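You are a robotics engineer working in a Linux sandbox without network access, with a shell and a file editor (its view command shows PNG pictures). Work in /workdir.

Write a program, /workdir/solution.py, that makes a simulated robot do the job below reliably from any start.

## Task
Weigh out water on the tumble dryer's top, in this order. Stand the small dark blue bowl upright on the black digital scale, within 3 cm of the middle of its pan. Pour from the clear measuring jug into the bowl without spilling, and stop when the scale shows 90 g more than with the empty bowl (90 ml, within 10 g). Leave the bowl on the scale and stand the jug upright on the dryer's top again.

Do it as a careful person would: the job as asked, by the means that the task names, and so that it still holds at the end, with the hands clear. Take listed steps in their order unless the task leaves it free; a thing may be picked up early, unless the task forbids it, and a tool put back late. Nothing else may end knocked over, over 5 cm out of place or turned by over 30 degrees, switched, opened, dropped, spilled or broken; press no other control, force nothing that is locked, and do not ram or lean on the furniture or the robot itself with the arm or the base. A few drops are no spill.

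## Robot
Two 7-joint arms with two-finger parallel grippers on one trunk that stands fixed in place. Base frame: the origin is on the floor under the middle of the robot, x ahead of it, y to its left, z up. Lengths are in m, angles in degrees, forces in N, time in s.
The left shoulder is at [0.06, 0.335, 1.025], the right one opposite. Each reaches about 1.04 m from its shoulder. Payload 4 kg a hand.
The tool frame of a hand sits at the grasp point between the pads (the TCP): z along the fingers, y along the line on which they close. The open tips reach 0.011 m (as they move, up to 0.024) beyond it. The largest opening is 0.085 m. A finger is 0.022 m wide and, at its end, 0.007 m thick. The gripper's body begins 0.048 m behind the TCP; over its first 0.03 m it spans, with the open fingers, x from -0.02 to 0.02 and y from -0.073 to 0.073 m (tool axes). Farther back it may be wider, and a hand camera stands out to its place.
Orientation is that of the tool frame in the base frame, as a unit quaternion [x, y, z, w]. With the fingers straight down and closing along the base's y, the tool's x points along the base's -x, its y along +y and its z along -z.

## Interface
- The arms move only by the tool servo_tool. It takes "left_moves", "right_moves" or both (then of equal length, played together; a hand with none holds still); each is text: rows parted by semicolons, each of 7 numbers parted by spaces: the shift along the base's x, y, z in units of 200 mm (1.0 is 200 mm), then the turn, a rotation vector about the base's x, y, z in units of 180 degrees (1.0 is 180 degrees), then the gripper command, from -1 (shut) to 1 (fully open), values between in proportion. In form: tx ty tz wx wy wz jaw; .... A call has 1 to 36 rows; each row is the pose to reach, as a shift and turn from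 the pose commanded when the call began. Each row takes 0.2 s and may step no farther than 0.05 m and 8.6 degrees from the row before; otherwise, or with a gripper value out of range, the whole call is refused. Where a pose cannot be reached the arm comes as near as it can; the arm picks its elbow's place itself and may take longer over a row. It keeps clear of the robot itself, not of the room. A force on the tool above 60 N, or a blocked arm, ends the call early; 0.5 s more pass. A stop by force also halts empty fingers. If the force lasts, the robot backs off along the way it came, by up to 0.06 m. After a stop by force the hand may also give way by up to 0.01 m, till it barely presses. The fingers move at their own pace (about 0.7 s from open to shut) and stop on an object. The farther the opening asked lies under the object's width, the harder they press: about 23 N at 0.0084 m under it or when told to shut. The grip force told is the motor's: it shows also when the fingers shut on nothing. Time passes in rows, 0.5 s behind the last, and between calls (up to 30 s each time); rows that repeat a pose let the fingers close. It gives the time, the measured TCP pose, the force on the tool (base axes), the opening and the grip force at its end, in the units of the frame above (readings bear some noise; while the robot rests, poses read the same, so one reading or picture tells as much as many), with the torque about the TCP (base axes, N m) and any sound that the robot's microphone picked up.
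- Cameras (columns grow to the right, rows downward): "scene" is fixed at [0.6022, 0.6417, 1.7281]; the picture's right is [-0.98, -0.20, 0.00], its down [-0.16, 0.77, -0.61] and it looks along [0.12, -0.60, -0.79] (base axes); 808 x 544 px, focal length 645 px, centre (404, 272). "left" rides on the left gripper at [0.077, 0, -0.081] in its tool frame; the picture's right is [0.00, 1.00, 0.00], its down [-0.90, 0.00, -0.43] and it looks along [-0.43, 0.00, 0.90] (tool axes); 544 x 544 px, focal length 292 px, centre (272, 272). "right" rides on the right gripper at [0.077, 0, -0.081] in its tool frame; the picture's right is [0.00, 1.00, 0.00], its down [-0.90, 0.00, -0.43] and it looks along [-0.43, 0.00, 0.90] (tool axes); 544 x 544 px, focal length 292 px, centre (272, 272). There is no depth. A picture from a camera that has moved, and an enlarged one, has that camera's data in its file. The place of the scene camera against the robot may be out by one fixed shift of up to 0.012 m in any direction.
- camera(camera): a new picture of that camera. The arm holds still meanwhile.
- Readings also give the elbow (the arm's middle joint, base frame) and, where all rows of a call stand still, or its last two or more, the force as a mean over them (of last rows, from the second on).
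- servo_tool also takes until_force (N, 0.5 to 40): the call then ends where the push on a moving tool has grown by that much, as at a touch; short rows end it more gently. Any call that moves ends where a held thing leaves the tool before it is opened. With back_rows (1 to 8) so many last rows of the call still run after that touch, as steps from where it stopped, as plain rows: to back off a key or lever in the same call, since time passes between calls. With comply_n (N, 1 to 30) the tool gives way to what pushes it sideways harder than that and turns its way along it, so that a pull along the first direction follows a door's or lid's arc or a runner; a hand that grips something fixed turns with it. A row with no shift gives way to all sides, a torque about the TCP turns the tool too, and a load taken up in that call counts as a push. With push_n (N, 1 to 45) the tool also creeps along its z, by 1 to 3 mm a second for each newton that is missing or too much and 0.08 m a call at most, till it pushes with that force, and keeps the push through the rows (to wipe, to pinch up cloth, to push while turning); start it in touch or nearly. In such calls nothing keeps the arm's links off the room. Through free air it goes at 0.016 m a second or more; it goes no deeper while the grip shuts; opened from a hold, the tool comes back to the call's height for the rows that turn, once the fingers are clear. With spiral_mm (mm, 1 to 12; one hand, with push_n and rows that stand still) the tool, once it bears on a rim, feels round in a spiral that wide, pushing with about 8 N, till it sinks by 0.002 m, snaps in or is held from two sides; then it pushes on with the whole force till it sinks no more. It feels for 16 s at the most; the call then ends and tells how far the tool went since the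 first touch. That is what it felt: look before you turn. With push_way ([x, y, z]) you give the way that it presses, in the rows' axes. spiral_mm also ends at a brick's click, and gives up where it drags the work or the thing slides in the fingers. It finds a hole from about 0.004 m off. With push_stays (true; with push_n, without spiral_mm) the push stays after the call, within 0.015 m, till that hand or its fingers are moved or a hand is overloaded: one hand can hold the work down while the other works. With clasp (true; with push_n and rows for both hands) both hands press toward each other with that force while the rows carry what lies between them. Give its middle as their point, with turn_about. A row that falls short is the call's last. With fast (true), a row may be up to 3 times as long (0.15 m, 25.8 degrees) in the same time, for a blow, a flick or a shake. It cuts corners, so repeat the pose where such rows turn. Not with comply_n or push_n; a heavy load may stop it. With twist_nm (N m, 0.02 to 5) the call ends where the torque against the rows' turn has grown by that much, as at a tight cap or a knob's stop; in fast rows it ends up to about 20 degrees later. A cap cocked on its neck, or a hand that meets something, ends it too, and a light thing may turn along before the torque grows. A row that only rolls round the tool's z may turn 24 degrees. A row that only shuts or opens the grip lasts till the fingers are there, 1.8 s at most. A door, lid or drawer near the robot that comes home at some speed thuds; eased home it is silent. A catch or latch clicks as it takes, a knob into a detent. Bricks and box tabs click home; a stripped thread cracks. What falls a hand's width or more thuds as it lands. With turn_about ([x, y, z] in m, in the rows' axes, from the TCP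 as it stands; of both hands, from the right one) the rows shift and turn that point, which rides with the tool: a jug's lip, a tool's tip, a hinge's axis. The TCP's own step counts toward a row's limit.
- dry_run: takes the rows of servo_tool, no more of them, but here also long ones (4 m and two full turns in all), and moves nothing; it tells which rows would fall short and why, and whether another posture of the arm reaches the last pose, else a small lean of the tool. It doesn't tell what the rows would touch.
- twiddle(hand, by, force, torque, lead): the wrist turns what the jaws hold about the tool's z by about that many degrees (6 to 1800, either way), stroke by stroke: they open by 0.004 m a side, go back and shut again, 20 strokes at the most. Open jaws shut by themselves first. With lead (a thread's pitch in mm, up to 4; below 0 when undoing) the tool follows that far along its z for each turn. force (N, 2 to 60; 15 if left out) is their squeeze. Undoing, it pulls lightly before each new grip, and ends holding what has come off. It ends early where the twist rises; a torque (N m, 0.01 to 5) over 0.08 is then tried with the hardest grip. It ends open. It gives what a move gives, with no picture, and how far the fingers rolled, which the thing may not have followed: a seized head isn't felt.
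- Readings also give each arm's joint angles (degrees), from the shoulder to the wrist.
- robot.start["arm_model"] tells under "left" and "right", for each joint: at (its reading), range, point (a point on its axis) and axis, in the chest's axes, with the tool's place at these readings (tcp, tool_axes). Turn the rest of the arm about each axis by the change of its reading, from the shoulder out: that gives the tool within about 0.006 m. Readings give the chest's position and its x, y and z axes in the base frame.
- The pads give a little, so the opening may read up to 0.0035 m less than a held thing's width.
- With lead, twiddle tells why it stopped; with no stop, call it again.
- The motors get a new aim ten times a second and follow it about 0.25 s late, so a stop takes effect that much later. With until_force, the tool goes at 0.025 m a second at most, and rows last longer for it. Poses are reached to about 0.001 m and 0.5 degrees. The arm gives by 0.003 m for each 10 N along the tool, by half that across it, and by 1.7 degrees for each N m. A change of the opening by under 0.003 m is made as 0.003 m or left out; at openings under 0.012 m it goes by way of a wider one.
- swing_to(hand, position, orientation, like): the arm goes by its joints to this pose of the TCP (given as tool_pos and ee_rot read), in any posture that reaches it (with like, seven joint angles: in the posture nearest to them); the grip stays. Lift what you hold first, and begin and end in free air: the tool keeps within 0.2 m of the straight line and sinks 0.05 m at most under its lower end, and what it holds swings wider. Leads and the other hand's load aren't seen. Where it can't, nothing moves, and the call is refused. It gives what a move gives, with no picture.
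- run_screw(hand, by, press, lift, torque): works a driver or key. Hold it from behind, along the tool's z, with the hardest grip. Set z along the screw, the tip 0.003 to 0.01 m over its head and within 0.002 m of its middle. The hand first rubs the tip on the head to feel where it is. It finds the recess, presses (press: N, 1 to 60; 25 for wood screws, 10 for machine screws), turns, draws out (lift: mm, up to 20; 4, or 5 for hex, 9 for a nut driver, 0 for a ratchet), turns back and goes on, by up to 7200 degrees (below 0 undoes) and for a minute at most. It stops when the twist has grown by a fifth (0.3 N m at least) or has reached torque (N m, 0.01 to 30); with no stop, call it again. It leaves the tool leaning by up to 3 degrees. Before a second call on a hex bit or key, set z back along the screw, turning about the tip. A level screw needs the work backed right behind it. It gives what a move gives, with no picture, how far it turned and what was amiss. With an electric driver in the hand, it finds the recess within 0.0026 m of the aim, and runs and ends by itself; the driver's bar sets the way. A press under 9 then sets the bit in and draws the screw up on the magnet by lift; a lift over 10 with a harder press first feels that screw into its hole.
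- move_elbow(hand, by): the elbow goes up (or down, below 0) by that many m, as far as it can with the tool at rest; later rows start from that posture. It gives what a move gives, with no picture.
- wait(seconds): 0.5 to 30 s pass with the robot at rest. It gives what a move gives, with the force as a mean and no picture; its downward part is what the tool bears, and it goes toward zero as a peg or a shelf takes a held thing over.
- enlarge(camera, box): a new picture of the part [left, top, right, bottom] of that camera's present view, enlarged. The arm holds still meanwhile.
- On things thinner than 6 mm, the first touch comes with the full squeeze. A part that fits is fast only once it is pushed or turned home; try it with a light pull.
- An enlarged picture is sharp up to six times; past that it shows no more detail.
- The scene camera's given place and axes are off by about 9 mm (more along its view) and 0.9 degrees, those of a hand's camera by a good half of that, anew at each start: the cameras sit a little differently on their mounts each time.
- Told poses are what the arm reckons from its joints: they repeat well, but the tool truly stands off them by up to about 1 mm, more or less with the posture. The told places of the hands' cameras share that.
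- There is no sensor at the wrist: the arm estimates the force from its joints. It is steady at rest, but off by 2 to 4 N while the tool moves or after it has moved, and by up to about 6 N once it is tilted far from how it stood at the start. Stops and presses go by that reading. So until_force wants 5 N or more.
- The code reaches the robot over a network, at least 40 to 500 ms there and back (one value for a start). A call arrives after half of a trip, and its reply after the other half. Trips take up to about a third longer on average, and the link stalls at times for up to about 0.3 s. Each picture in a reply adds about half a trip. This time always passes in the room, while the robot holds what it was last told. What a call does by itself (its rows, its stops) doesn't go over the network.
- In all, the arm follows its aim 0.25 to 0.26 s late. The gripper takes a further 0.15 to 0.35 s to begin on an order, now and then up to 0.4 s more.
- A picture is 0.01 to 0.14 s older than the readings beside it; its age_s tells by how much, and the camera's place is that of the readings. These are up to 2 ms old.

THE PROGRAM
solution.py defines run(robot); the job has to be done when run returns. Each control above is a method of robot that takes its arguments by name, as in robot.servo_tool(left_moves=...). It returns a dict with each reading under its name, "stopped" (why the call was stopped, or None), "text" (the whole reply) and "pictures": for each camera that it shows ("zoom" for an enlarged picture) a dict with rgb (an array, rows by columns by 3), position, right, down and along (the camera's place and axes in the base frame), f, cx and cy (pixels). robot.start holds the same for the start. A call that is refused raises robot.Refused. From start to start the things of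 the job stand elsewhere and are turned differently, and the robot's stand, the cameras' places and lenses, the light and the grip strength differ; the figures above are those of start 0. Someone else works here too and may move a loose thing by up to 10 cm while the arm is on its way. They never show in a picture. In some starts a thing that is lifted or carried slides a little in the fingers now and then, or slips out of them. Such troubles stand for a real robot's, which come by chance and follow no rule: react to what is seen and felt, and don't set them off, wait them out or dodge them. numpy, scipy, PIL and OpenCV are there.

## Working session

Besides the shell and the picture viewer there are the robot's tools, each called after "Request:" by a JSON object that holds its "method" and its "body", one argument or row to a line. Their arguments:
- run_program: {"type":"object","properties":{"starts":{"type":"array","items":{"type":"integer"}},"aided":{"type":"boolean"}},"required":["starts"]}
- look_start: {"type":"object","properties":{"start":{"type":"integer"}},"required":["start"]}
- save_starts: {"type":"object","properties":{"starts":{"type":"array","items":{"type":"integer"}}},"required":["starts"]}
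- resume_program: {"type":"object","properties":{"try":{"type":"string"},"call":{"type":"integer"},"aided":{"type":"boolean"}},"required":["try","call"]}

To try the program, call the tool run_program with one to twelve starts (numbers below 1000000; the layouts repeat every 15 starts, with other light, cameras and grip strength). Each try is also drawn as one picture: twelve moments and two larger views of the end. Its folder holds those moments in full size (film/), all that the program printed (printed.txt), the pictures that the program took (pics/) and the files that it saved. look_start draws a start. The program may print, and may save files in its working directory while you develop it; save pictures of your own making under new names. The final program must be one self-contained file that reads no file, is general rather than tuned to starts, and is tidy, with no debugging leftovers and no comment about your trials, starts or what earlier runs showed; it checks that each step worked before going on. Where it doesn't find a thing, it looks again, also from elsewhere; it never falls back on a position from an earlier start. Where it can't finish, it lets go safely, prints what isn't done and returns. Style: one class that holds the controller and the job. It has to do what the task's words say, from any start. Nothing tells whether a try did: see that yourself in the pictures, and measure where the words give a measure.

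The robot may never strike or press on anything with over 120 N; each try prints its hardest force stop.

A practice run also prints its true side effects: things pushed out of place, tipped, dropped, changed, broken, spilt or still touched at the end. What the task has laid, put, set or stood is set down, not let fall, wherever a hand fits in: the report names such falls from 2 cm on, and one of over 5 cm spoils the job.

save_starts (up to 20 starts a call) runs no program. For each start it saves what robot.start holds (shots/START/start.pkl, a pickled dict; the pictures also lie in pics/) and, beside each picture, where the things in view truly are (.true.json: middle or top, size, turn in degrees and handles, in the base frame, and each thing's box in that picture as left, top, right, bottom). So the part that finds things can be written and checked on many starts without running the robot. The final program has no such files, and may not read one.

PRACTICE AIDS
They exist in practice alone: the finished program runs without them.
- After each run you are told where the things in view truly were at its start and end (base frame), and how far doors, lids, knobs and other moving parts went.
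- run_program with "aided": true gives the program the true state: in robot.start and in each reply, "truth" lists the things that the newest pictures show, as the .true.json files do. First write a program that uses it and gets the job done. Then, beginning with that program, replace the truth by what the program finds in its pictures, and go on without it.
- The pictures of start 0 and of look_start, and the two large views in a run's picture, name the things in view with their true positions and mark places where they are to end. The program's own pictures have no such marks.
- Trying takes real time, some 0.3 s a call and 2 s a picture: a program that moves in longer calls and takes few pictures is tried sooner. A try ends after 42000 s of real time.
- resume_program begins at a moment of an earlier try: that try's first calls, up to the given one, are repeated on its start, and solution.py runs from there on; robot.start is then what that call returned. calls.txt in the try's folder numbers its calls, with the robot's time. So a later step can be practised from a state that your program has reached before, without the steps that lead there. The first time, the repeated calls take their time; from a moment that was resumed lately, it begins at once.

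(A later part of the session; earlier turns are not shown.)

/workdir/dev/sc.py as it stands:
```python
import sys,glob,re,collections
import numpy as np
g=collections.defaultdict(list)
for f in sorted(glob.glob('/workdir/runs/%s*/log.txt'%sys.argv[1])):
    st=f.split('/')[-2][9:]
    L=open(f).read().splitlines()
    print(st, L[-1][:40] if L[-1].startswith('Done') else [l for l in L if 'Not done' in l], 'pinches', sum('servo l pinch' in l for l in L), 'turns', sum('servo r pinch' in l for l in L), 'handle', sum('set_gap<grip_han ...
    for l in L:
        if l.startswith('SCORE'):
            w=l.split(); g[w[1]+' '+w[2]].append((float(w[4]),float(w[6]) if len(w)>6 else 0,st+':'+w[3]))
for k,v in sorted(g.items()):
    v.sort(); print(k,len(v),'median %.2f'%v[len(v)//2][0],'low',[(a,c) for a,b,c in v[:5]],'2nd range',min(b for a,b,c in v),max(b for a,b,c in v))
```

Request:
{"method": "run_program", "body": {
  "starts": [102,59,60,72,57,61,62,63,64,65,66,67],
  "aided": true
}}

```text
start 102: the program ran to its end; ended at 186 s after 108 calls; force stops 0; side effects: none; picture: runs/022_start102/film.png
truly, at the start (base frame, m): lather bowl middle [0.938, 0.156, 0.871], turned 145.0 degrees; powder scale pan top [0.768, 0.02, 0.868], turned -90.0 degrees; water jug middle [0.762, -0.222, 0.922], turned 82.0 degrees; tumble dryer top top [0.882, 0.0, 0.85], turned -90.0 degrees
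truly, at the end (base frame, m): lather bowl middle [0.768, 0.016, 0.889], turned 147.0 degrees; powder scale pan top [0.768, 0.02, 0.868], turned -90.0 degrees; water jug middle [0.753, -0.199, 0.922], turned -75.0 degrees; tumble dryer top top [0.882, 0.0, 0.85], turned -90.0 degrees; powder scale tare button middle [0.664, -0.035, 0.869], slid to -0.0 (shut 0.0, open 0.002); powder scale middle [0.75, 0.02, 0.859], turned -90.0 degrees; tumble dryer power button middle [0.591, -0.15, 0.76], slid to -0.0 (shut 0.0, open 0.002); tumble dryer water tank middle [0.665, 0.188, 0.768], slid to 0.0 (shut 0.0, open 0.2); tumble dryer program dial middle [0.583, 0.005, 0.776], turned to 0.0 degrees (shut 0.0, open 315.0)
truly, parts that move: powder scale tare button slides from 0 (shut) to 2 (open) mm: -0 at the start, -0 to -0 on the way, -0 at the end; tumble dryer water tank slides from 0 (shut) to 200 (open) mm: 0 at the start, 0 to 0 on the way, 0 at the end; tumble dryer program dial turns from 0 (shut) to 315 (open) degrees: 0 at the start, 0 to 0 on the way, 0 at the end; tumble dryer power button slides from 0 (shut) to 2 (open) mm: -0 at the start, -0 to -0 on the way, -0 at the end; tumble dryer start button slides from 0 (shut) to 2 (open) mm: -0 at the start, -0 to -0 on the way, -0 at the end; kettle lid turns from 0 (shut) to 82 (open) degrees: -0 at the start, -0 to -0 on the way, -0 at the end; kettle switch turns from 0 (shut) to 14 (open) degrees: 0 at the start, 0 to 0 on the way, 0 at the end; cold tap turns from 0 (shut) to 85 (open) degrees: 0 at the start, 0 to 0 on the way, 0 at the end

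start 59: the program ran to its end; ended at 126 s after 74 calls; force stops 0; side effects: none; picture: runs/022_start59/film.png
truly, at the start (base frame, m): lather bowl middle [0.985, 0.159, 0.871], turned -9.0 degrees; powder scale pan top [0.768, 0.07, 0.868], turned -90.0 degrees; water jug middle [0.801, -0.182, 0.922], turned -89.0 degrees; tumble dryer top top [0.882, 0.05, 0.85], turned -90.0 degrees; powder scale tare button middle [0.664, 0.015, 0.869], slid to -0.0 (shut 0.0, open 0.002); tumble dryer start button middle [0.591, -0.205, 0.76], slid to -0.0 (shut 0.0, open 0.002); tumble dryer power button middle [0.591, -0.1, 0.76], slid to -0.0 (shut 0.0, open 0.002)
truly, at the end (base frame, m): lather bowl middle [0.766, 0.066, 0.889], turned -13.0 degrees; powder scale pan top [0.768, 0.07, 0.868], turned -90.0 degrees; water jug middle [0.805, -0.181, 0.922], turned -87.0 degrees; tumble dryer top top [0.882, 0.05, 0.85], turned -90.0 degrees; powder scale tare button middle [0.664, 0.015, 0.869], slid to -0.0 (shut 0.0, open 0.002); powder scale middle [0.75, 0.07, 0.859], turned -90.0 degrees; tumble dryer program dial middle [0.583, 0.055, 0.776], turned to 0.0 degrees (shut 0.0, open 315.0); vinegar bowl middle [0.74, -0.41, 0.876], turned -90.0 degrees; tumble dryer water tank middle [0.665, 0.238, 0.768], slid to 0.0 (shut 0.0, open 0.2)
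truly, parts that move: powder scale tare button slides from 0 (shut) to 2 (open) mm: -0 at the start, -0 to -0 on the way, -0 at the end; tumble dryer start button slides from 0 (shut) to 2 (open) mm: -0 at the start, -0 to -0 on the way, -0 at the end; tumble dryer power button slides from 0 (shut) to 2 (open) mm: -0 at the start, -0 to -0 on the way, -0 at the end; tumble dryer program dial turns from 0 (shut) to 315 (open) degrees: 0 at the start, 0 to 0 on the way, 0 at the end; tumble dryer water tank slides from 0 (shut) to 200 (open) mm: 0 at the start, 0 to 0 on the way, 0 at the end; kettle lid turns from 0 (shut) to 82 (open) degrees: -0 at the start, -0 to -0 on the way, -0 at the end; kettle switch turns from 0 (shut) to 14 (open) degrees: 0 at the start, 0 to 0 on the way, 0 at the end; cold tap turns from 0 (shut) to 85 (open) degrees: 0 at the start, 0 to 0 on the way, 0 at the end

start 60: the program ran to its end; ended at 200 s after 106 calls; force stops 0; side effects: none; picture: runs/022_start60/film.png
truly, at the start (base frame, m): lather bowl middle [0.884, 0.25, 0.871], turned -145.0 degrees; powder scale pan top [0.768, 0.07, 0.868], turned -90.0 degrees; water jug middle [0.741, -0.163, 0.922], turned 62.0 degrees; tumble dryer top top [0.882, 0.05, 0.85], turned -90.0 degrees; powder scale tare button middle [0.664, 0.015, 0.869], slid to -0.0 (shut 0.0, open 0.002)
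truly, at the end (base frame, m): lather bowl middle [0.774, 0.064, 0.889], turned -131.0 degrees; powder scale pan top [0.768, 0.07, 0.868], turned -90.0 degrees; water jug middle [0.752, -0.157, 0.922], turned -92.0 degrees; tumble dryer top top [0.882, 0.05, 0.85], turned -90.0 degrees; powder scale tare button middle [0.664, 0.015, 0.869], slid to -0.0 (shut 0.0, open 0.002); powder scale middle [0.75, 0.07, 0.859], turned -90.0 degrees; tumble dryer program dial middle [0.583, 0.055, 0.776], turned to 0.0 degrees (shut 0.0, open 315.0); vinegar bowl middle [0.74, -0.41, 0.876], turned -90.0 degrees; tumble dryer water tank middle [0.665, 0.238, 0.768], slid to 0.0 (shut 0.0, open 0.2)
truly, parts that move: powder scale tare button slides from 0 (shut) to 2 (open) mm: -0 at the start, -0 to -0 on the way, -0 at the end; tumble dryer program dial turns from 0 (shut) to 315 (open) degrees: 0 at the start, 0 to 0 on the way, 0 at the end; tumble dryer water tank slides from 0 (shut) to 200 (open) mm: 0 at the start, 0 to 0 on the way, 0 at the end; tumble dryer start button slides from 0 (shut) to 2 (open) mm: -0 at the start, -0 to -0 on the way, -0 at the end; tumble dryer power button slides from 0 (shut) to 2 (open) mm: -0 at the start, -0 to -0 on the way, -0 at the end; kettle lid turns from 0 (shut) to 82 (open) degrees: -0 at the start, -0 to -0 on the way, -0 at the end; kettle switch turns from 0 (shut) to 14 (open) degrees: 0 at the start, 0 to 0 on the way, 0 at the end; cold tap turns from 0 (shut) to 85 (open) degrees: 0 at the start, 0 to 0 on the way, 0 at the end

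start 72: the program ran to its end; ended at 178 s after 108 calls; force stops 0; side effects: none; picture: runs/022_start72/film.png
truly, at the start (base frame, m): lather bowl middle [0.938, 0.156, 0.871], turned 145.0 degrees; powder scale pan top [0.768, 0.02, 0.868], turned -90.0 degrees; water jug middle [0.762, -0.222, 0.922], turned 82.0 degrees; tumble dryer top top [0.882, 0.0, 0.85], turned -90.0 degrees; powder scale tare button middle [0.664, -0.035, 0.869], slid to -0.0 (shut 0.0, open 0.002); tumble dryer power button middle [0.591, -0.15, 0.76], slid to -0.0 (shut 0.0, open 0.002); tumble dryer start button middle [0.591, -0.255, 0.76], slid to -0.0 (shut 0.0, open 0.002); tumble dryer program dial middle [0.583, 0.005, 0.776], turned to 0.0 degrees (shut 0.0, open 315.0)
truly, at the end (base frame, m): lather bowl middle [0.771, 0.017, 0.889], turned 155.0 degrees; powder scale pan top [0.768, 0.02, 0.868], turned -90.0 degrees; water jug middle [0.754, -0.201, 0.922], turned -72.0 degrees; tumble dryer top top [0.882, 0.0, 0.85], turned -90.0 degrees; powder scale tare button middle [0.664, -0.035, 0.869], slid to -0.0 (shut 0.0, open 0.002); powder scale middle [0.75, 0.02, 0.859], turned -90.0 degrees; tumble dryer start button middle [0.591, -0.255, 0.76], slid to -0.0 (shut 0.0, open 0.002); tumble dryer water tank middle [0.665, 0.188, 0.768], slid to 0.0 (shut 0.0, open 0.2); tumble dryer program dial middle [0.583, 0.005, 0.776], turned to 0.0 degrees (shut 0.0, open 315.0)
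truly, parts that move: powder scale tare button slides from 0 (shut) to 2 (open) mm: -0 at the start, -0 to -0 on the way, -0 at the end; tumble dryer power button slides from 0 (shut) to 2 (open) mm: -0 at the start, -0 to -0 on the way, -0 at the end; tumble dryer start button slides from 0 (shut) to 2 (open) mm: -0 at the start, -0 to -0 on the way, -0 at the end; tumble dryer program dial turns from 0 (shut) to 315 (open) degrees: 0 at the start, 0 to 0 on the way, 0 at the end; tumble dryer water tank slides from 0 (shut) to 200 (open) mm: 0 at the start, 0 to 0 on the way, 0 at the end; kettle lid turns from 0 (shut) to 82 (open) degrees: -0 at the start, -0 to -0 on the way, -0 at the end; kettle switch turns from 0 (shut) to 14 (open) degrees: 0 at the start, 0 to 0 on the way, 0 at the end; cold tap turns from 0 (shut) to 85 (open) degrees: 0 at the start, 0 to 0 on the way, 0 at the end

start 57: the program ran to its end; ended at 163 s after 108 calls; force stops 0; side effects: none; picture: runs/022_start57/film.png
truly, at the start (base frame, m): lather bowl middle [0.938, 0.156, 0.871], turned 145.0 degrees; powder scale pan top [0.768, 0.02, 0.868], turned -90.0 degrees; water jug middle [0.762, -0.222, 0.922], turned 82.0 degrees; tumble dryer top top [0.882, 0.0, 0.85], turned -90.0 degrees
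truly, at the end (base frame, m): lather bowl middle [0.771, 0.02, 0.889], turned 147.0 degrees; powder scale pan top [0.768, 0.02, 0.868], turned -90.0 degrees; water jug middle [0.751, -0.205, 0.922], turned -72.0 degrees; tumble dryer top top [0.882, 0.0, 0.85], turned -90.0 degrees; powder scale tare button middle [0.664, -0.035, 0.869], slid to -0.0 (shut 0.0, open 0.002); powder scale middle [0.75, 0.02, 0.859], turned -90.0 degrees; tumble dryer start button middle [0.591, -0.255, 0.76], slid to -0.0 (shut 0.0, open 0.002); tumble dryer water tank middle [0.665, 0.188, 0.768], slid to 0.0 (shut 0.0, open 0.2); tumble dryer program dial middle [0.583, 0.005, 0.776], turned to 0.0 degrees (shut 0.0, open 315.0)
truly, parts that move: powder scale tare button slides from 0 (shut) to 2 (open) mm: -0 at the start, -0 to -0 on the way, -0 at the end; tumble dryer water tank slides from 0 (shut) to 200 (open) mm: 0 at the start, 0 to 0 on the way, 0 at the end; tumble dryer program dial turns from 0 (shut) to 315 (open) degrees: 0 at the start, 0 to 0 on the way, 0 at the end; tumble dryer power button slides from 0 (shut) to 2 (open) mm: -0 at the start, -0 to -0 on the way, -0 at the end; tumble dryer start button slides from 0 (shut) to 2 (open) mm: -0 at the start, -0 to -0 on the way, -0 at the end; kettle lid turns from 0 (shut) to 82 (open) degrees: -0 at the start, -0 to -0 on the way, -0 at the end; kettle switch turns from 0 (shut) to 14 (open) degrees: 0 at the start, 0 to 0 on the way, 0 at the end; cold tap turns from 0 (shut) to 85 (open) degrees: 0 at the start, 0 to 0 on the way, 0 at the end

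start 61: the program ran to its end; ended at 127 s after 72 calls; force stops 0; side effects: none; picture: runs/022_start61/film.png
truly, at the start (base frame, m): lather bowl middle [0.695, 0.184, 0.871], turned -60.0 degrees; powder scale pan top [0.768, 0.02, 0.868], turned -90.0 degrees; water jug middle [0.686, -0.235, 0.922], turned -84.0 degrees; tumble dryer top top [0.882, 0.0, 0.85], turned -90.0 degrees; powder scale tare button middle [0.664, -0.035, 0.869], slid to -0.0 (shut 0.0, open 0.002); tumble dryer water tank middle [0.665, 0.188, 0.768], slid to 0.0 (shut 0.0, open 0.2); tumble dryer program dial middle [0.583, 0.005, 0.776], turned to 0.0 degrees (shut 0.0, open 315.0)
truly, at the end (base frame, m): lather bowl middle [0.772, 0.014, 0.889], turned -56.0 degrees; powder scale pan top [0.768, 0.02, 0.868], turned -90.0 degrees; water jug middle [0.686, -0.234, 0.922], turned -82.0 degrees; tumble dryer top top [0.882, 0.0, 0.85], turned -90.0 degrees; powder scale tare button middle [0.664, -0.035, 0.869], slid to -0.0 (shut 0.0, open 0.002); powder scale middle [0.75, 0.02, 0.859], turned -90.0 degrees; tumble dryer power button middle [0.591, -0.15, 0.76], slid to -0.0 (shut 0.0, open 0.002); tumble dryer start button middle [0.591, -0.255, 0.76], slid to -0.0 (shut 0.0, open 0.002); tumble dryer water tank middle [0.665, 0.188, 0.768], slid to 0.0 (shut 0.0, open 0.2); tumble dryer program dial middle [0.583, 0.005, 0.776], turned to 0.0 degrees (shut 0.0, open 315.0)
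truly, parts that move: powder scale tare button slides from 0 (shut) to 2 (open) mm: -0 at the start, -0 to -0 on the way, -0 at the end; tumble dryer water tank slides from 0 (shut) to 200 (open) mm: 0 at the start, 0 to 0 on the way, 0 at the end; tumble dryer program dial turns from 0 (shut) to 315 (open) degrees: 0 at the start, 0 to 0 on the way, 0 at the end; tumble dryer power button slides from 0 (shut) to 2 (open) mm: -0 at the start, -0 to -0 on the way, -0 at the end; tumble dryer start button slides from 0 (shut) to 2 (open) mm: -0 at the start, -0 to -0 on the way, -0 at the end; kettle switch turns from 0 (shut) to 14 (open) degrees: 0 at the start, 0 to 0 on the way, 0 at the end; kettle lid turns from 0 (shut) to 82 (open) degrees: -0 at the start, -0 to -0 on the way, -0 at the end; washing machine soap drawer slides from 0 (shut) to 200 (open) mm: 0 at the start, 0 to 0 on the way, 0 at the end

start 62: the program ran to its end; ended at 181 s after 120 calls; force stops 0; side effects: none; picture: runs/022_start62/film.png
truly, at the start (base frame, m): lather bowl middle [0.674, 0.222, 0.871], turned 96.0 degrees; powder scale pan top [0.768, 0.07, 0.868], turned -90.0 degrees; water jug middle [0.711, -0.179, 0.922], turned 94.0 degrees; tumble dryer top top [0.882, 0.05, 0.85], turned -90.0 degrees; powder scale tare button middle [0.664, 0.015, 0.869], slid to -0.0 (shut 0.0, open 0.002); tumble dryer start button middle [0.591, -0.205, 0.76], slid to -0.0 (shut 0.0, open 0.002); tumble dryer power button middle [0.591, -0.1, 0.76], slid to -0.0 (shut 0.0, open 0.002); tumble dryer program dial middle [0.583, 0.055, 0.776], turned to 0.0 degrees (shut 0.0, open 315.0)
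truly, at the end (base frame, m): lather bowl middle [0.772, 0.076, 0.889], turned 101.0 degrees; powder scale pan top [0.768, 0.07, 0.868], turned -90.0 degrees; water jug middle [0.753, -0.151, 0.922], turned -86.0 degrees; tumble dryer top top [0.882, 0.05, 0.85], turned -90.0 degrees; powder scale tare button middle [0.664, 0.015, 0.869], slid to -0.0 (shut 0.0, open 0.002); powder scale middle [0.75, 0.07, 0.859], turned -90.0 degrees; tumble dryer start button middle [0.591, -0.205, 0.76], slid to -0.0 (shut 0.0, open 0.002); tumble dryer program dial middle [0.583, 0.055, 0.776], turned to 0.0 degrees (shut 0.0, open 315.0); tumble dryer water tank middle [0.665, 0.238, 0.768], slid to 0.0 (shut 0.0, open 0.2); vinegar bowl middle [0.74, -0.41, 0.876], turned -90.0 degrees
truly, parts that move: powder scale tare button slides from 0 (shut) to 2 (open) mm: -0 at the start, -0 to -0 on the way, -0 at the end; tumble dryer start button slides from 0 (shut) to 2 (open) mm: -0 at the start, -0 to -0 on the way, -0 at the end; tumble dryer power button slides from 0 (shut) to 2 (open) mm: -0 at the start, -0 to -0 on the way, -0 at the end; tumble dryer program dial turns from 0 (shut) to 315 (open) degrees: 0 at the start, 0 to 0 on the way, 0 at the end; tumble dryer water tank slides from 0 (shut) to 200 (open) mm: 0 at the start, 0 to 0 on the way, 0 at the end; kettle switch turns from 0 (shut) to 14 (open) degrees: 0 at the start, 0 to 0 on the way, 0 at the end; kettle lid turns from 0 (shut) to 82 (open) degrees: -0 at the start, -0 to -0 on the way, -0 at the end; washing machine soap drawer slides from 0 (shut) to 200 (open) mm: 0 at the start, 0 to 0 on the way, 0 at the end

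start 63: the program ran to its end; ended at 142 s after 91 calls; force stops 0; side effects: none; picture: runs/022_start63/film.png
truly, at the start (base frame, m): lather bowl middle [0.859, 0.158, 0.871], turned 59.0 degrees; powder scale pan top [0.768, -0.03, 0.868], turned -90.0 degrees; water jug middle [0.766, -0.252, 0.922], turned -167.0 degrees; tumble dryer top top [0.882, -0.05, 0.85], turned -90.0 degrees; powder scale tare button middle [0.664, -0.085, 0.869], slid to -0.0 (shut 0.0, open 0.002); tumble dryer program dial middle [0.583, -0.045, 0.776], turned to 0.0 degrees (shut 0.0, open 315.0); tumble dryer power button middle [0.591, -0.2, 0.76], slid to -0.0 (shut 0.0, open 0.002); tumble dryer start button middle [0.591, -0.305, 0.76], slid to -0.0 (shut 0.0, open 0.002); powder scale middle [0.75, -0.03, 0.859], turned -90.0 degrees; tumble dryer water tank middle [0.665, 0.138, 0.768], slid to 0.0 (shut 0.0, open 0.2)
truly, at the end (base frame, m): lather bowl middle [0.772, -0.027, 0.889], turned 61.0 degrees; powder scale pan top [0.768, -0.03, 0.868], turned -90.0 degrees; water jug middle [0.753, -0.252, 0.922], turned -89.0 degrees; tumble dryer top top [0.882, -0.05, 0.85], turned -90.0 degrees; powder scale tare button middle [0.664, -0.085, 0.869], slid to -0.0 (shut 0.0, open 0.002); powder scale middle [0.75, -0.03, 0.859], turned -90.0 degrees; tumble dryer program dial middle [0.583, -0.045, 0.776], turned to 0.0 degrees (shut 0.0, open 315.0); tumble dryer water tank middle [0.665, 0.138, 0.768], slid to 0.0 (shut 0.0, open 0.2)
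truly, parts that move: powder scale tare button slides from 0 (shut) to 2 (open) mm: -0 at the start, -0 to -0 on the way, -0 at the end; tumble dryer program dial turns from 0 (shut) to 315 (open) degrees: 0 at the start, 0 to 0 on the way, 0 at the end; tumble dryer power button slides from 0 (shut) to 2 (open) mm: -0 at the start, -0 to -0 on the way, -0 at the end; tumble dryer start button slides from 0 (shut) to 2 (open) mm: -0 at the start, -0 to -0 on the way, -0 at the end; tumble dryer water tank slides from 0 (shut) to 200 (open) mm: 0 at the start, 0 to 0 on the way, 0 at the end; kettle lid turns from 0 (shut) to 82 (open) degrees: -0 at the start, -0 to -0 on the way, -0 at the end; kettle switch turns from 0 (shut) to 14 (open) degrees: 0 at the start, 0 to 0 on the way, 0 at the end; washing machine soap drawer slides from 0 (shut) to 200 (open) mm: 0 at the start, 0 to 0 on the way, 0 at the end

start 64: the program ran to its end; ended at 147 s after 91 calls; force stops 0; side effects: none; picture: runs/022_start64/film.png
truly, at the start (base frame, m): lather bowl middle [0.833, 0.22, 0.871], turned -9.0 degrees; powder scale pan top [0.768, 0.07, 0.868], turned -90.0 degrees; water jug middle [0.789, -0.174, 0.922], turned -149.0 degrees; tumble dryer top top [0.882, 0.05, 0.85], turned -90.0 degrees; powder scale tare button middle [0.664, 0.015, 0.869], slid to -0.0 (shut 0.0, open 0.002)
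truly, at the end (base frame, m): lather bowl middle [0.776, 0.075, 0.889], turned -1.0 degrees; powder scale pan top [0.768, 0.07, 0.868], turned -90.0 degrees; water jug middle [0.745, -0.146, 0.922], turned -90.0 degrees; tumble dryer top top [0.882, 0.05, 0.85], turned -90.0 degrees; powder scale tare button middle [0.664, 0.015, 0.869], slid to -0.0 (shut 0.0, open 0.002); powder scale middle [0.75, 0.07, 0.859], turned -90.0 degrees; tumble dryer program dial middle [0.583, 0.055, 0.776], turned to 0.0 degrees (shut 0.0, open 315.0); tumble dryer power button middle [0.591, -0.1, 0.76], slid to -0.0 (shut 0.0, open 0.002); vinegar bowl middle [0.74, -0.41, 0.876], turned -90.0 degrees; tumble dryer water tank middle [0.665, 0.238, 0.768], slid to 0.0 (shut 0.0, open 0.2)
truly, parts that move: powder scale tare button slides from 0 (shut) to 2 (open) mm: -0 at the start, -0 to -0 on the way, -0 at the end; tumble dryer program dial turns from 0 (shut) to 315 (open) degrees: 0 at the start, 0 to 0 on the way, 0 at the end; tumble dryer water tank slides from 0 (shut) to 200 (open) mm: 0 at the start, 0 to 0 on the way, 0 at the end; tumble dryer start button slides from 0 (shut) to 2 (open) mm: -0 at the start, -0 to -0 on the way, -0 at the end; tumble dryer power button slides from 0 (shut) to 2 (open) mm: -0 at the start, -0 to -0 on the way, -0 at the end; kettle lid turns from 0 (shut) to 82 (open) degrees: -0 at the start, -0 to -0 on the way, -0 at the end; kettle switch turns from 0 (shut) to 14 (open) degrees: 0 at the start, 0 to 0 on the way, 0 at the end; washing machine soap drawer slides from 0 (shut) to 200 (open) mm: 0 at the start, 0 to 0 on the way, 0 at the end

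start 65: the program ran to its end; ended at 146 s after 89 calls; force stops 0; side effects: none; picture: runs/022_start65/film.png
truly, at the start (base frame, m): lather bowl middle [0.595, 0.187, 0.871], turned 29.0 degrees; powder scale pan top [0.718, -0.03, 0.868], turned -90.0 degrees; water jug middle [0.654, -0.209, 0.922], turned -176.0 degrees; tumble dryer top top [0.832, -0.05, 0.85], turned -90.0 degrees; powder scale tare button middle [0.614, -0.085, 0.869], slid to -0.0 (shut 0.0, open 0.002)
truly, at the end (base frame, m): lather bowl middle [0.725, -0.031, 0.889], turned 29.0 degrees; powder scale pan top [0.718, -0.03, 0.868], turned -90.0 degrees; water jug middle [0.702, -0.247, 0.922], turned -85.0 degrees; tumble dryer top top [0.832, -0.05, 0.85], turned -90.0 degrees; powder scale tare button middle [0.614, -0.085, 0.869], slid to -0.0 (shut 0.0, open 0.002); powder scale middle [0.7, -0.03, 0.859], turned -90.0 degrees; tumble dryer water tank middle [0.615, 0.138, 0.768], slid to 0.0 (shut 0.0, open 0.2); kettle lid middle [0.951, -0.176, 1.065], turned to -0.0 degrees (shut 0.0, open 82.0); tumble dryer program dial middle [0.533, -0.045, 0.776], turned to 0.0 degrees (shut 0.0, open 315.0); kettle switch middle [0.853, -0.228, 0.888], turned to 0.0 degrees (shut 0.0, open 14.0)
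truly, parts that move: powder scale tare button slides from 0 (shut) to 2 (open) mm: -0 at the start, -0 to -0 on the way, -0 at the end; tumble dryer water tank slides from 0 (shut) to 200 (open) mm: 0 at the start, 0 to 0 on the way, 0 at the end; tumble dryer power button slides from 0 (shut) to 2 (open) mm: -0 at the start, -0 to -0 on the way, -0 at the end; kettle lid turns from 0 (shut) to 82 (open) degrees: -0 at the start, -0 to -0 on the way, -0 at the end; tumble dryer program dial turns from 0 (shut) to 315 (open) degrees: 0 at the start, 0 to 0 on the way, 0 at the end; kettle switch turns from 0 (shut) to 14 (open) degrees: 0 at the start, 0 to 0 on the way, 0 at the end; tumble dryer start button slides from 0 (shut) to 2 (open) mm: -0 at the start, -0 to -0 on the way, -0 at the end; washing machine soap drawer slides from 0 (shut) to 200 (open) mm: 0 at the start, 0 to 0 on the way, 0 at the end

start 66: the program ran to its end; ended at 137 s after 91 calls; force stops 0; side effects: none; picture: runs/022_start66/film.png
truly, at the start (base frame, m): lather bowl middle [0.845, 0.205, 0.871], turned -120.0 degrees; powder scale pan top [0.818, 0.02, 0.868], turned -90.0 degrees; water jug middle [0.805, -0.2, 0.922], turned -150.0 degrees; tumble dryer top top [0.932, 0.0, 0.85], turned -90.0 degrees; powder scale tare button middle [0.714, -0.035, 0.869], slid to -0.0 (shut 0.0, open 0.002); tumble dryer power button middle [0.641, -0.15, 0.76], slid to -0.0 (shut 0.0, open 0.002)
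truly, at the end (base frame, m): lather bowl middle [0.82, 0.015, 0.889], turned -117.0 degrees; powder scale pan top [0.818, 0.02, 0.868], turned -90.0 degrees; water jug middle [0.797, -0.206, 0.922], turned -91.0 degrees; tumble dryer top top [0.932, 0.0, 0.85], turned -90.0 degrees; powder scale tare button middle [0.714, -0.035, 0.869], slid to -0.0 (shut 0.0, open 0.002); tumble dryer power button middle [0.641, -0.15, 0.76], slid to -0.0 (shut 0.0, open 0.002); tumble dryer start button middle [0.641, -0.255, 0.76], slid to -0.0 (shut 0.0, open 0.002); powder scale middle [0.8, 0.02, 0.859], turned -90.0 degrees; tumble dryer water tank middle [0.715, 0.188, 0.768], slid to 0.0 (shut 0.0, open 0.2); tumble dryer program dial middle [0.633, 0.005, 0.776], turned to 0.0 degrees (shut 0.0, open 315.0)
truly, parts that move: powder scale tare button slides from 0 (shut) to 2 (open) mm: -0 at the start, -0 to -0 on the way, -0 at the end; tumble dryer power button slides from 0 (shut) to 2 (open) mm: -0 at the start, -0 to -0 on the way, -0 at the end; tumble dryer water tank slides from 0 (shut) to 200 (open) mm: 0 at the start, 0 to 0 on the way, 0 at the end; tumble dryer program dial turns from 0 (shut) to 315 (open) degrees: 0 at the start, 0 to 0 on the way, 0 at the end; tumble dryer start button slides from 0 (shut) to 2 (open) mm: -0 at the start, -0 to -0 on the way, -0 at the end; kettle switch turns from 0 (shut) to 14 (open) degrees: 0 at the start, 0 to 0 on the way, 0 at the end; kettle lid turns from 0 (shut) to 82 (open) degrees: -0 at the start, -0 to -0 on the way, -0 at the end; washing machine soap drawer slides from 0 (shut) to 200 (open) mm: 0 at the start, 0 to 0 on the way, 0 at the end

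start 67: the program ran to its end; ended at 129 s after 89 calls; force stops 0; side effects: none; picture: runs/022_start67/film.png
truly, at the start (base frame, m): lather bowl middle [0.813, 0.2, 0.871], turned 153.0 degrees; powder scale pan top [0.718, 0.02, 0.868], turned -90.0 degrees; water jug middle [0.664, -0.235, 0.922], turned -16.0 degrees; tumble dryer top top [0.832, 0.0, 0.85], turned -90.0 degrees; powder scale tare button middle [0.614, -0.035, 0.869], slid to -0.0 (shut 0.0, open 0.002)
truly, at the end (base frame, m): lather bowl middle [0.723, 0.015, 0.889], turned 165.0 degrees; powder scale pan top [0.718, 0.02, 0.868], turned -90.0 degrees; water jug middle [0.7, -0.2, 0.922], turned -90.0 degrees; tumble dryer top top [0.832, 0.0, 0.85], turned -90.0 degrees; powder scale tare button middle [0.614, -0.035, 0.869], slid to -0.0 (shut 0.0, open 0.002); powder scale middle [0.7, 0.02, 0.859], turned -90.0 degrees; tumble dryer water tank middle [0.615, 0.188, 0.768], slid to 0.0 (shut 0.0, open 0.2); kettle switch middle [0.853, -0.178, 0.888], turned to 0.0 degrees (shut 0.0, open 14.0); kettle lid middle [0.951, -0.126, 1.065], turned to -0.0 degrees (shut 0.0, open 82.0); vinegar bowl middle [0.69, -0.46, 0.876], turned -90.0 degrees; tumble dryer program dial middle [0.533, 0.005, 0.776], turned to 0.0 degrees (shut 0.0, open 315.0)
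truly, parts that move: powder scale tare button slides from 0 (shut) to 2 (open) mm: -0 at the start, -0 to -0 on the way, -0 at the end; tumble dryer water tank slides from 0 (shut) to 200 (open) mm: 0 at the start, 0 to 0 on the way, 0 at the end; tumble dryer program dial turns from 0 (shut) to 315 (open) degrees: 0 at the start, 0 to 0 on the way, 0 at the end; tumble dryer power button slides from 0 (shut) to 2 (open) mm: -0 at the start, -0 to -0 on the way, -0 at the end; tumble dryer start button slides from 0 (shut) to 2 (open) mm: -0 at the start, -0 to -0 on the way, -0 at the end; kettle switch turns from 0 (shut) to 14 (open) degrees: 0 at the start, 0 to 0 on the way, 0 at the end; kettle lid turns from 0 (shut) to 82 (open) degrees: -0 at the start, -0 to -0 on the way, -0 at the end; washing machine soap drawer slides from 0 (shut) to 200 (open) mm: 0 at the start, 0 to 0 on the way, 0 at the end
```

```bash
cd /workdir && cp dev/final.py solution.py && wc -l solution.py && python dev/sc.py 022 2>&1 | tail -80
```

```text
804 solution.py
102 Done: the bowl stands on the scale with  pinches 1 turns 2 handle 1 stops 0 short 0 dry 0 ref 0
57 Done: the bowl stands on the scale with  pinches 1 turns 2 handle 1 stops 0 short 0 dry 0 ref 0
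59 Done: the bowl stands on the scale with  pinches 1 turns 0 handle 1 stops 0 short 0 dry 0 ref 0
60 Done: the bowl stands on the scale with  pinches 1 turns 2 handle 1 stops 0 short 0 dry 0 ref 0
61 Done: the bowl stands on the scale with  pinches 1 turns 0 handle 1 stops 0 short 0 dry 0 ref 0
62 Done: the bowl stands on the scale with  pinches 1 turns 2 handle 1 stops 0 short 0 dry 0 ref 0
63 Done: the bowl stands on the scale with  pinches 1 turns 1 handle 1 stops 0 short 0 dry 0 ref 0
64 Done: the bowl stands on the scale with  pinches 1 turns 1 handle 1 stops 1 short 0 dry 0 ref 0
65 Done: the bowl stands on the scale with  pinches 1 turns 1 handle 1 stops 0 short 0 dry 0 ref 0
66 Done: the bowl stands on the scale with  pinches 1 turns 1 handle 1 stops 0 short 1 dry 0 ref 0
67 Done: the bowl stands on the scale with  pinches 1 turns 1 handle 1 stops 0 short 0 dry 0 ref 0
72 Done: the bowl stands on the scale with  pinches 1 turns 2 handle 1 stops 0 short 0 dry 0 ref 0
find_bowl see_bowl_from 31 median 0.77 low [(0.54, '59:pic8'), (0.63, '62:pic7'), (0.67, '61:pic7'), (0.68, '102:pic8'), (0.68, '67:pic7')] 2nd range 0.15 0.35
find_bowl see_scale_and_bowl 36 median 0.94 low [(0.87, '65:pic38'), (0.88, '65:pic13'), (0.89, '59:pic5'), (0.91, '102:pic43'), (0.91, '66:pic39')] 2nd range 0.24 0.35
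find_bowl watch 36 median 0.89 low [(0.85, '60:pic31'), (0.86, '59:pic21'), (0.86, '66:pic28'), (0.86, '60:pic35'), (0.86, '59:pic24')] 2nd range 0.23 0.31
find_display weigh 252 median -0.80 low [(-5.6, '62:pic49'), (-5.5, '64:pic9'), (-5.1, '59:pic3'), (-4.9, '62:pic11'), (-4.9, '62:pic8')] 2nd range 0 0
find_jug see_jug 83 median 0.71 low [(0.5, '66:pic15'), (0.54, '66:pic19'), (0.55, '59:pic30'), (0.55, '66:pic34'), (0.56, '59:pic15')] 2nd range 0.24 0.64
find_pads survey 24 median 0.92 low [(0.83, '72:pic2'), (0.84, '61:pic2'), (0.87, '61:pic1'), (0.87, '62:pic2'), (0.9, '63:pic2')] 2nd range 0 0
jug_is_there grip_handle 12 median 0.50 low [(0.41, '65:pic21'), (0.44, '66:pic22'), (0.44, '63:pic22'), (0.44, '62:pic25'), (0.49, '64:pic22')] 2nd range 1.0 4.1
jug_is_there turn_jug 15 median 0.48 low [(0.41, '66:pic18'), (0.42, '65:pic17'), (0.43, '62:pic21'), (0.43, '72:pic18'), (0.45, '63:pic18')] 2nd range 1.0 3.6
measure_jug see_jug 43 median 0.68 low [(0.36, '62:pic41'), (0.37, '62:pic39'), (0.38, '62:pic45'), (0.39, '62:pic43'), (0.61, '60:pic16')] 2nd range 1.04 6.77
```

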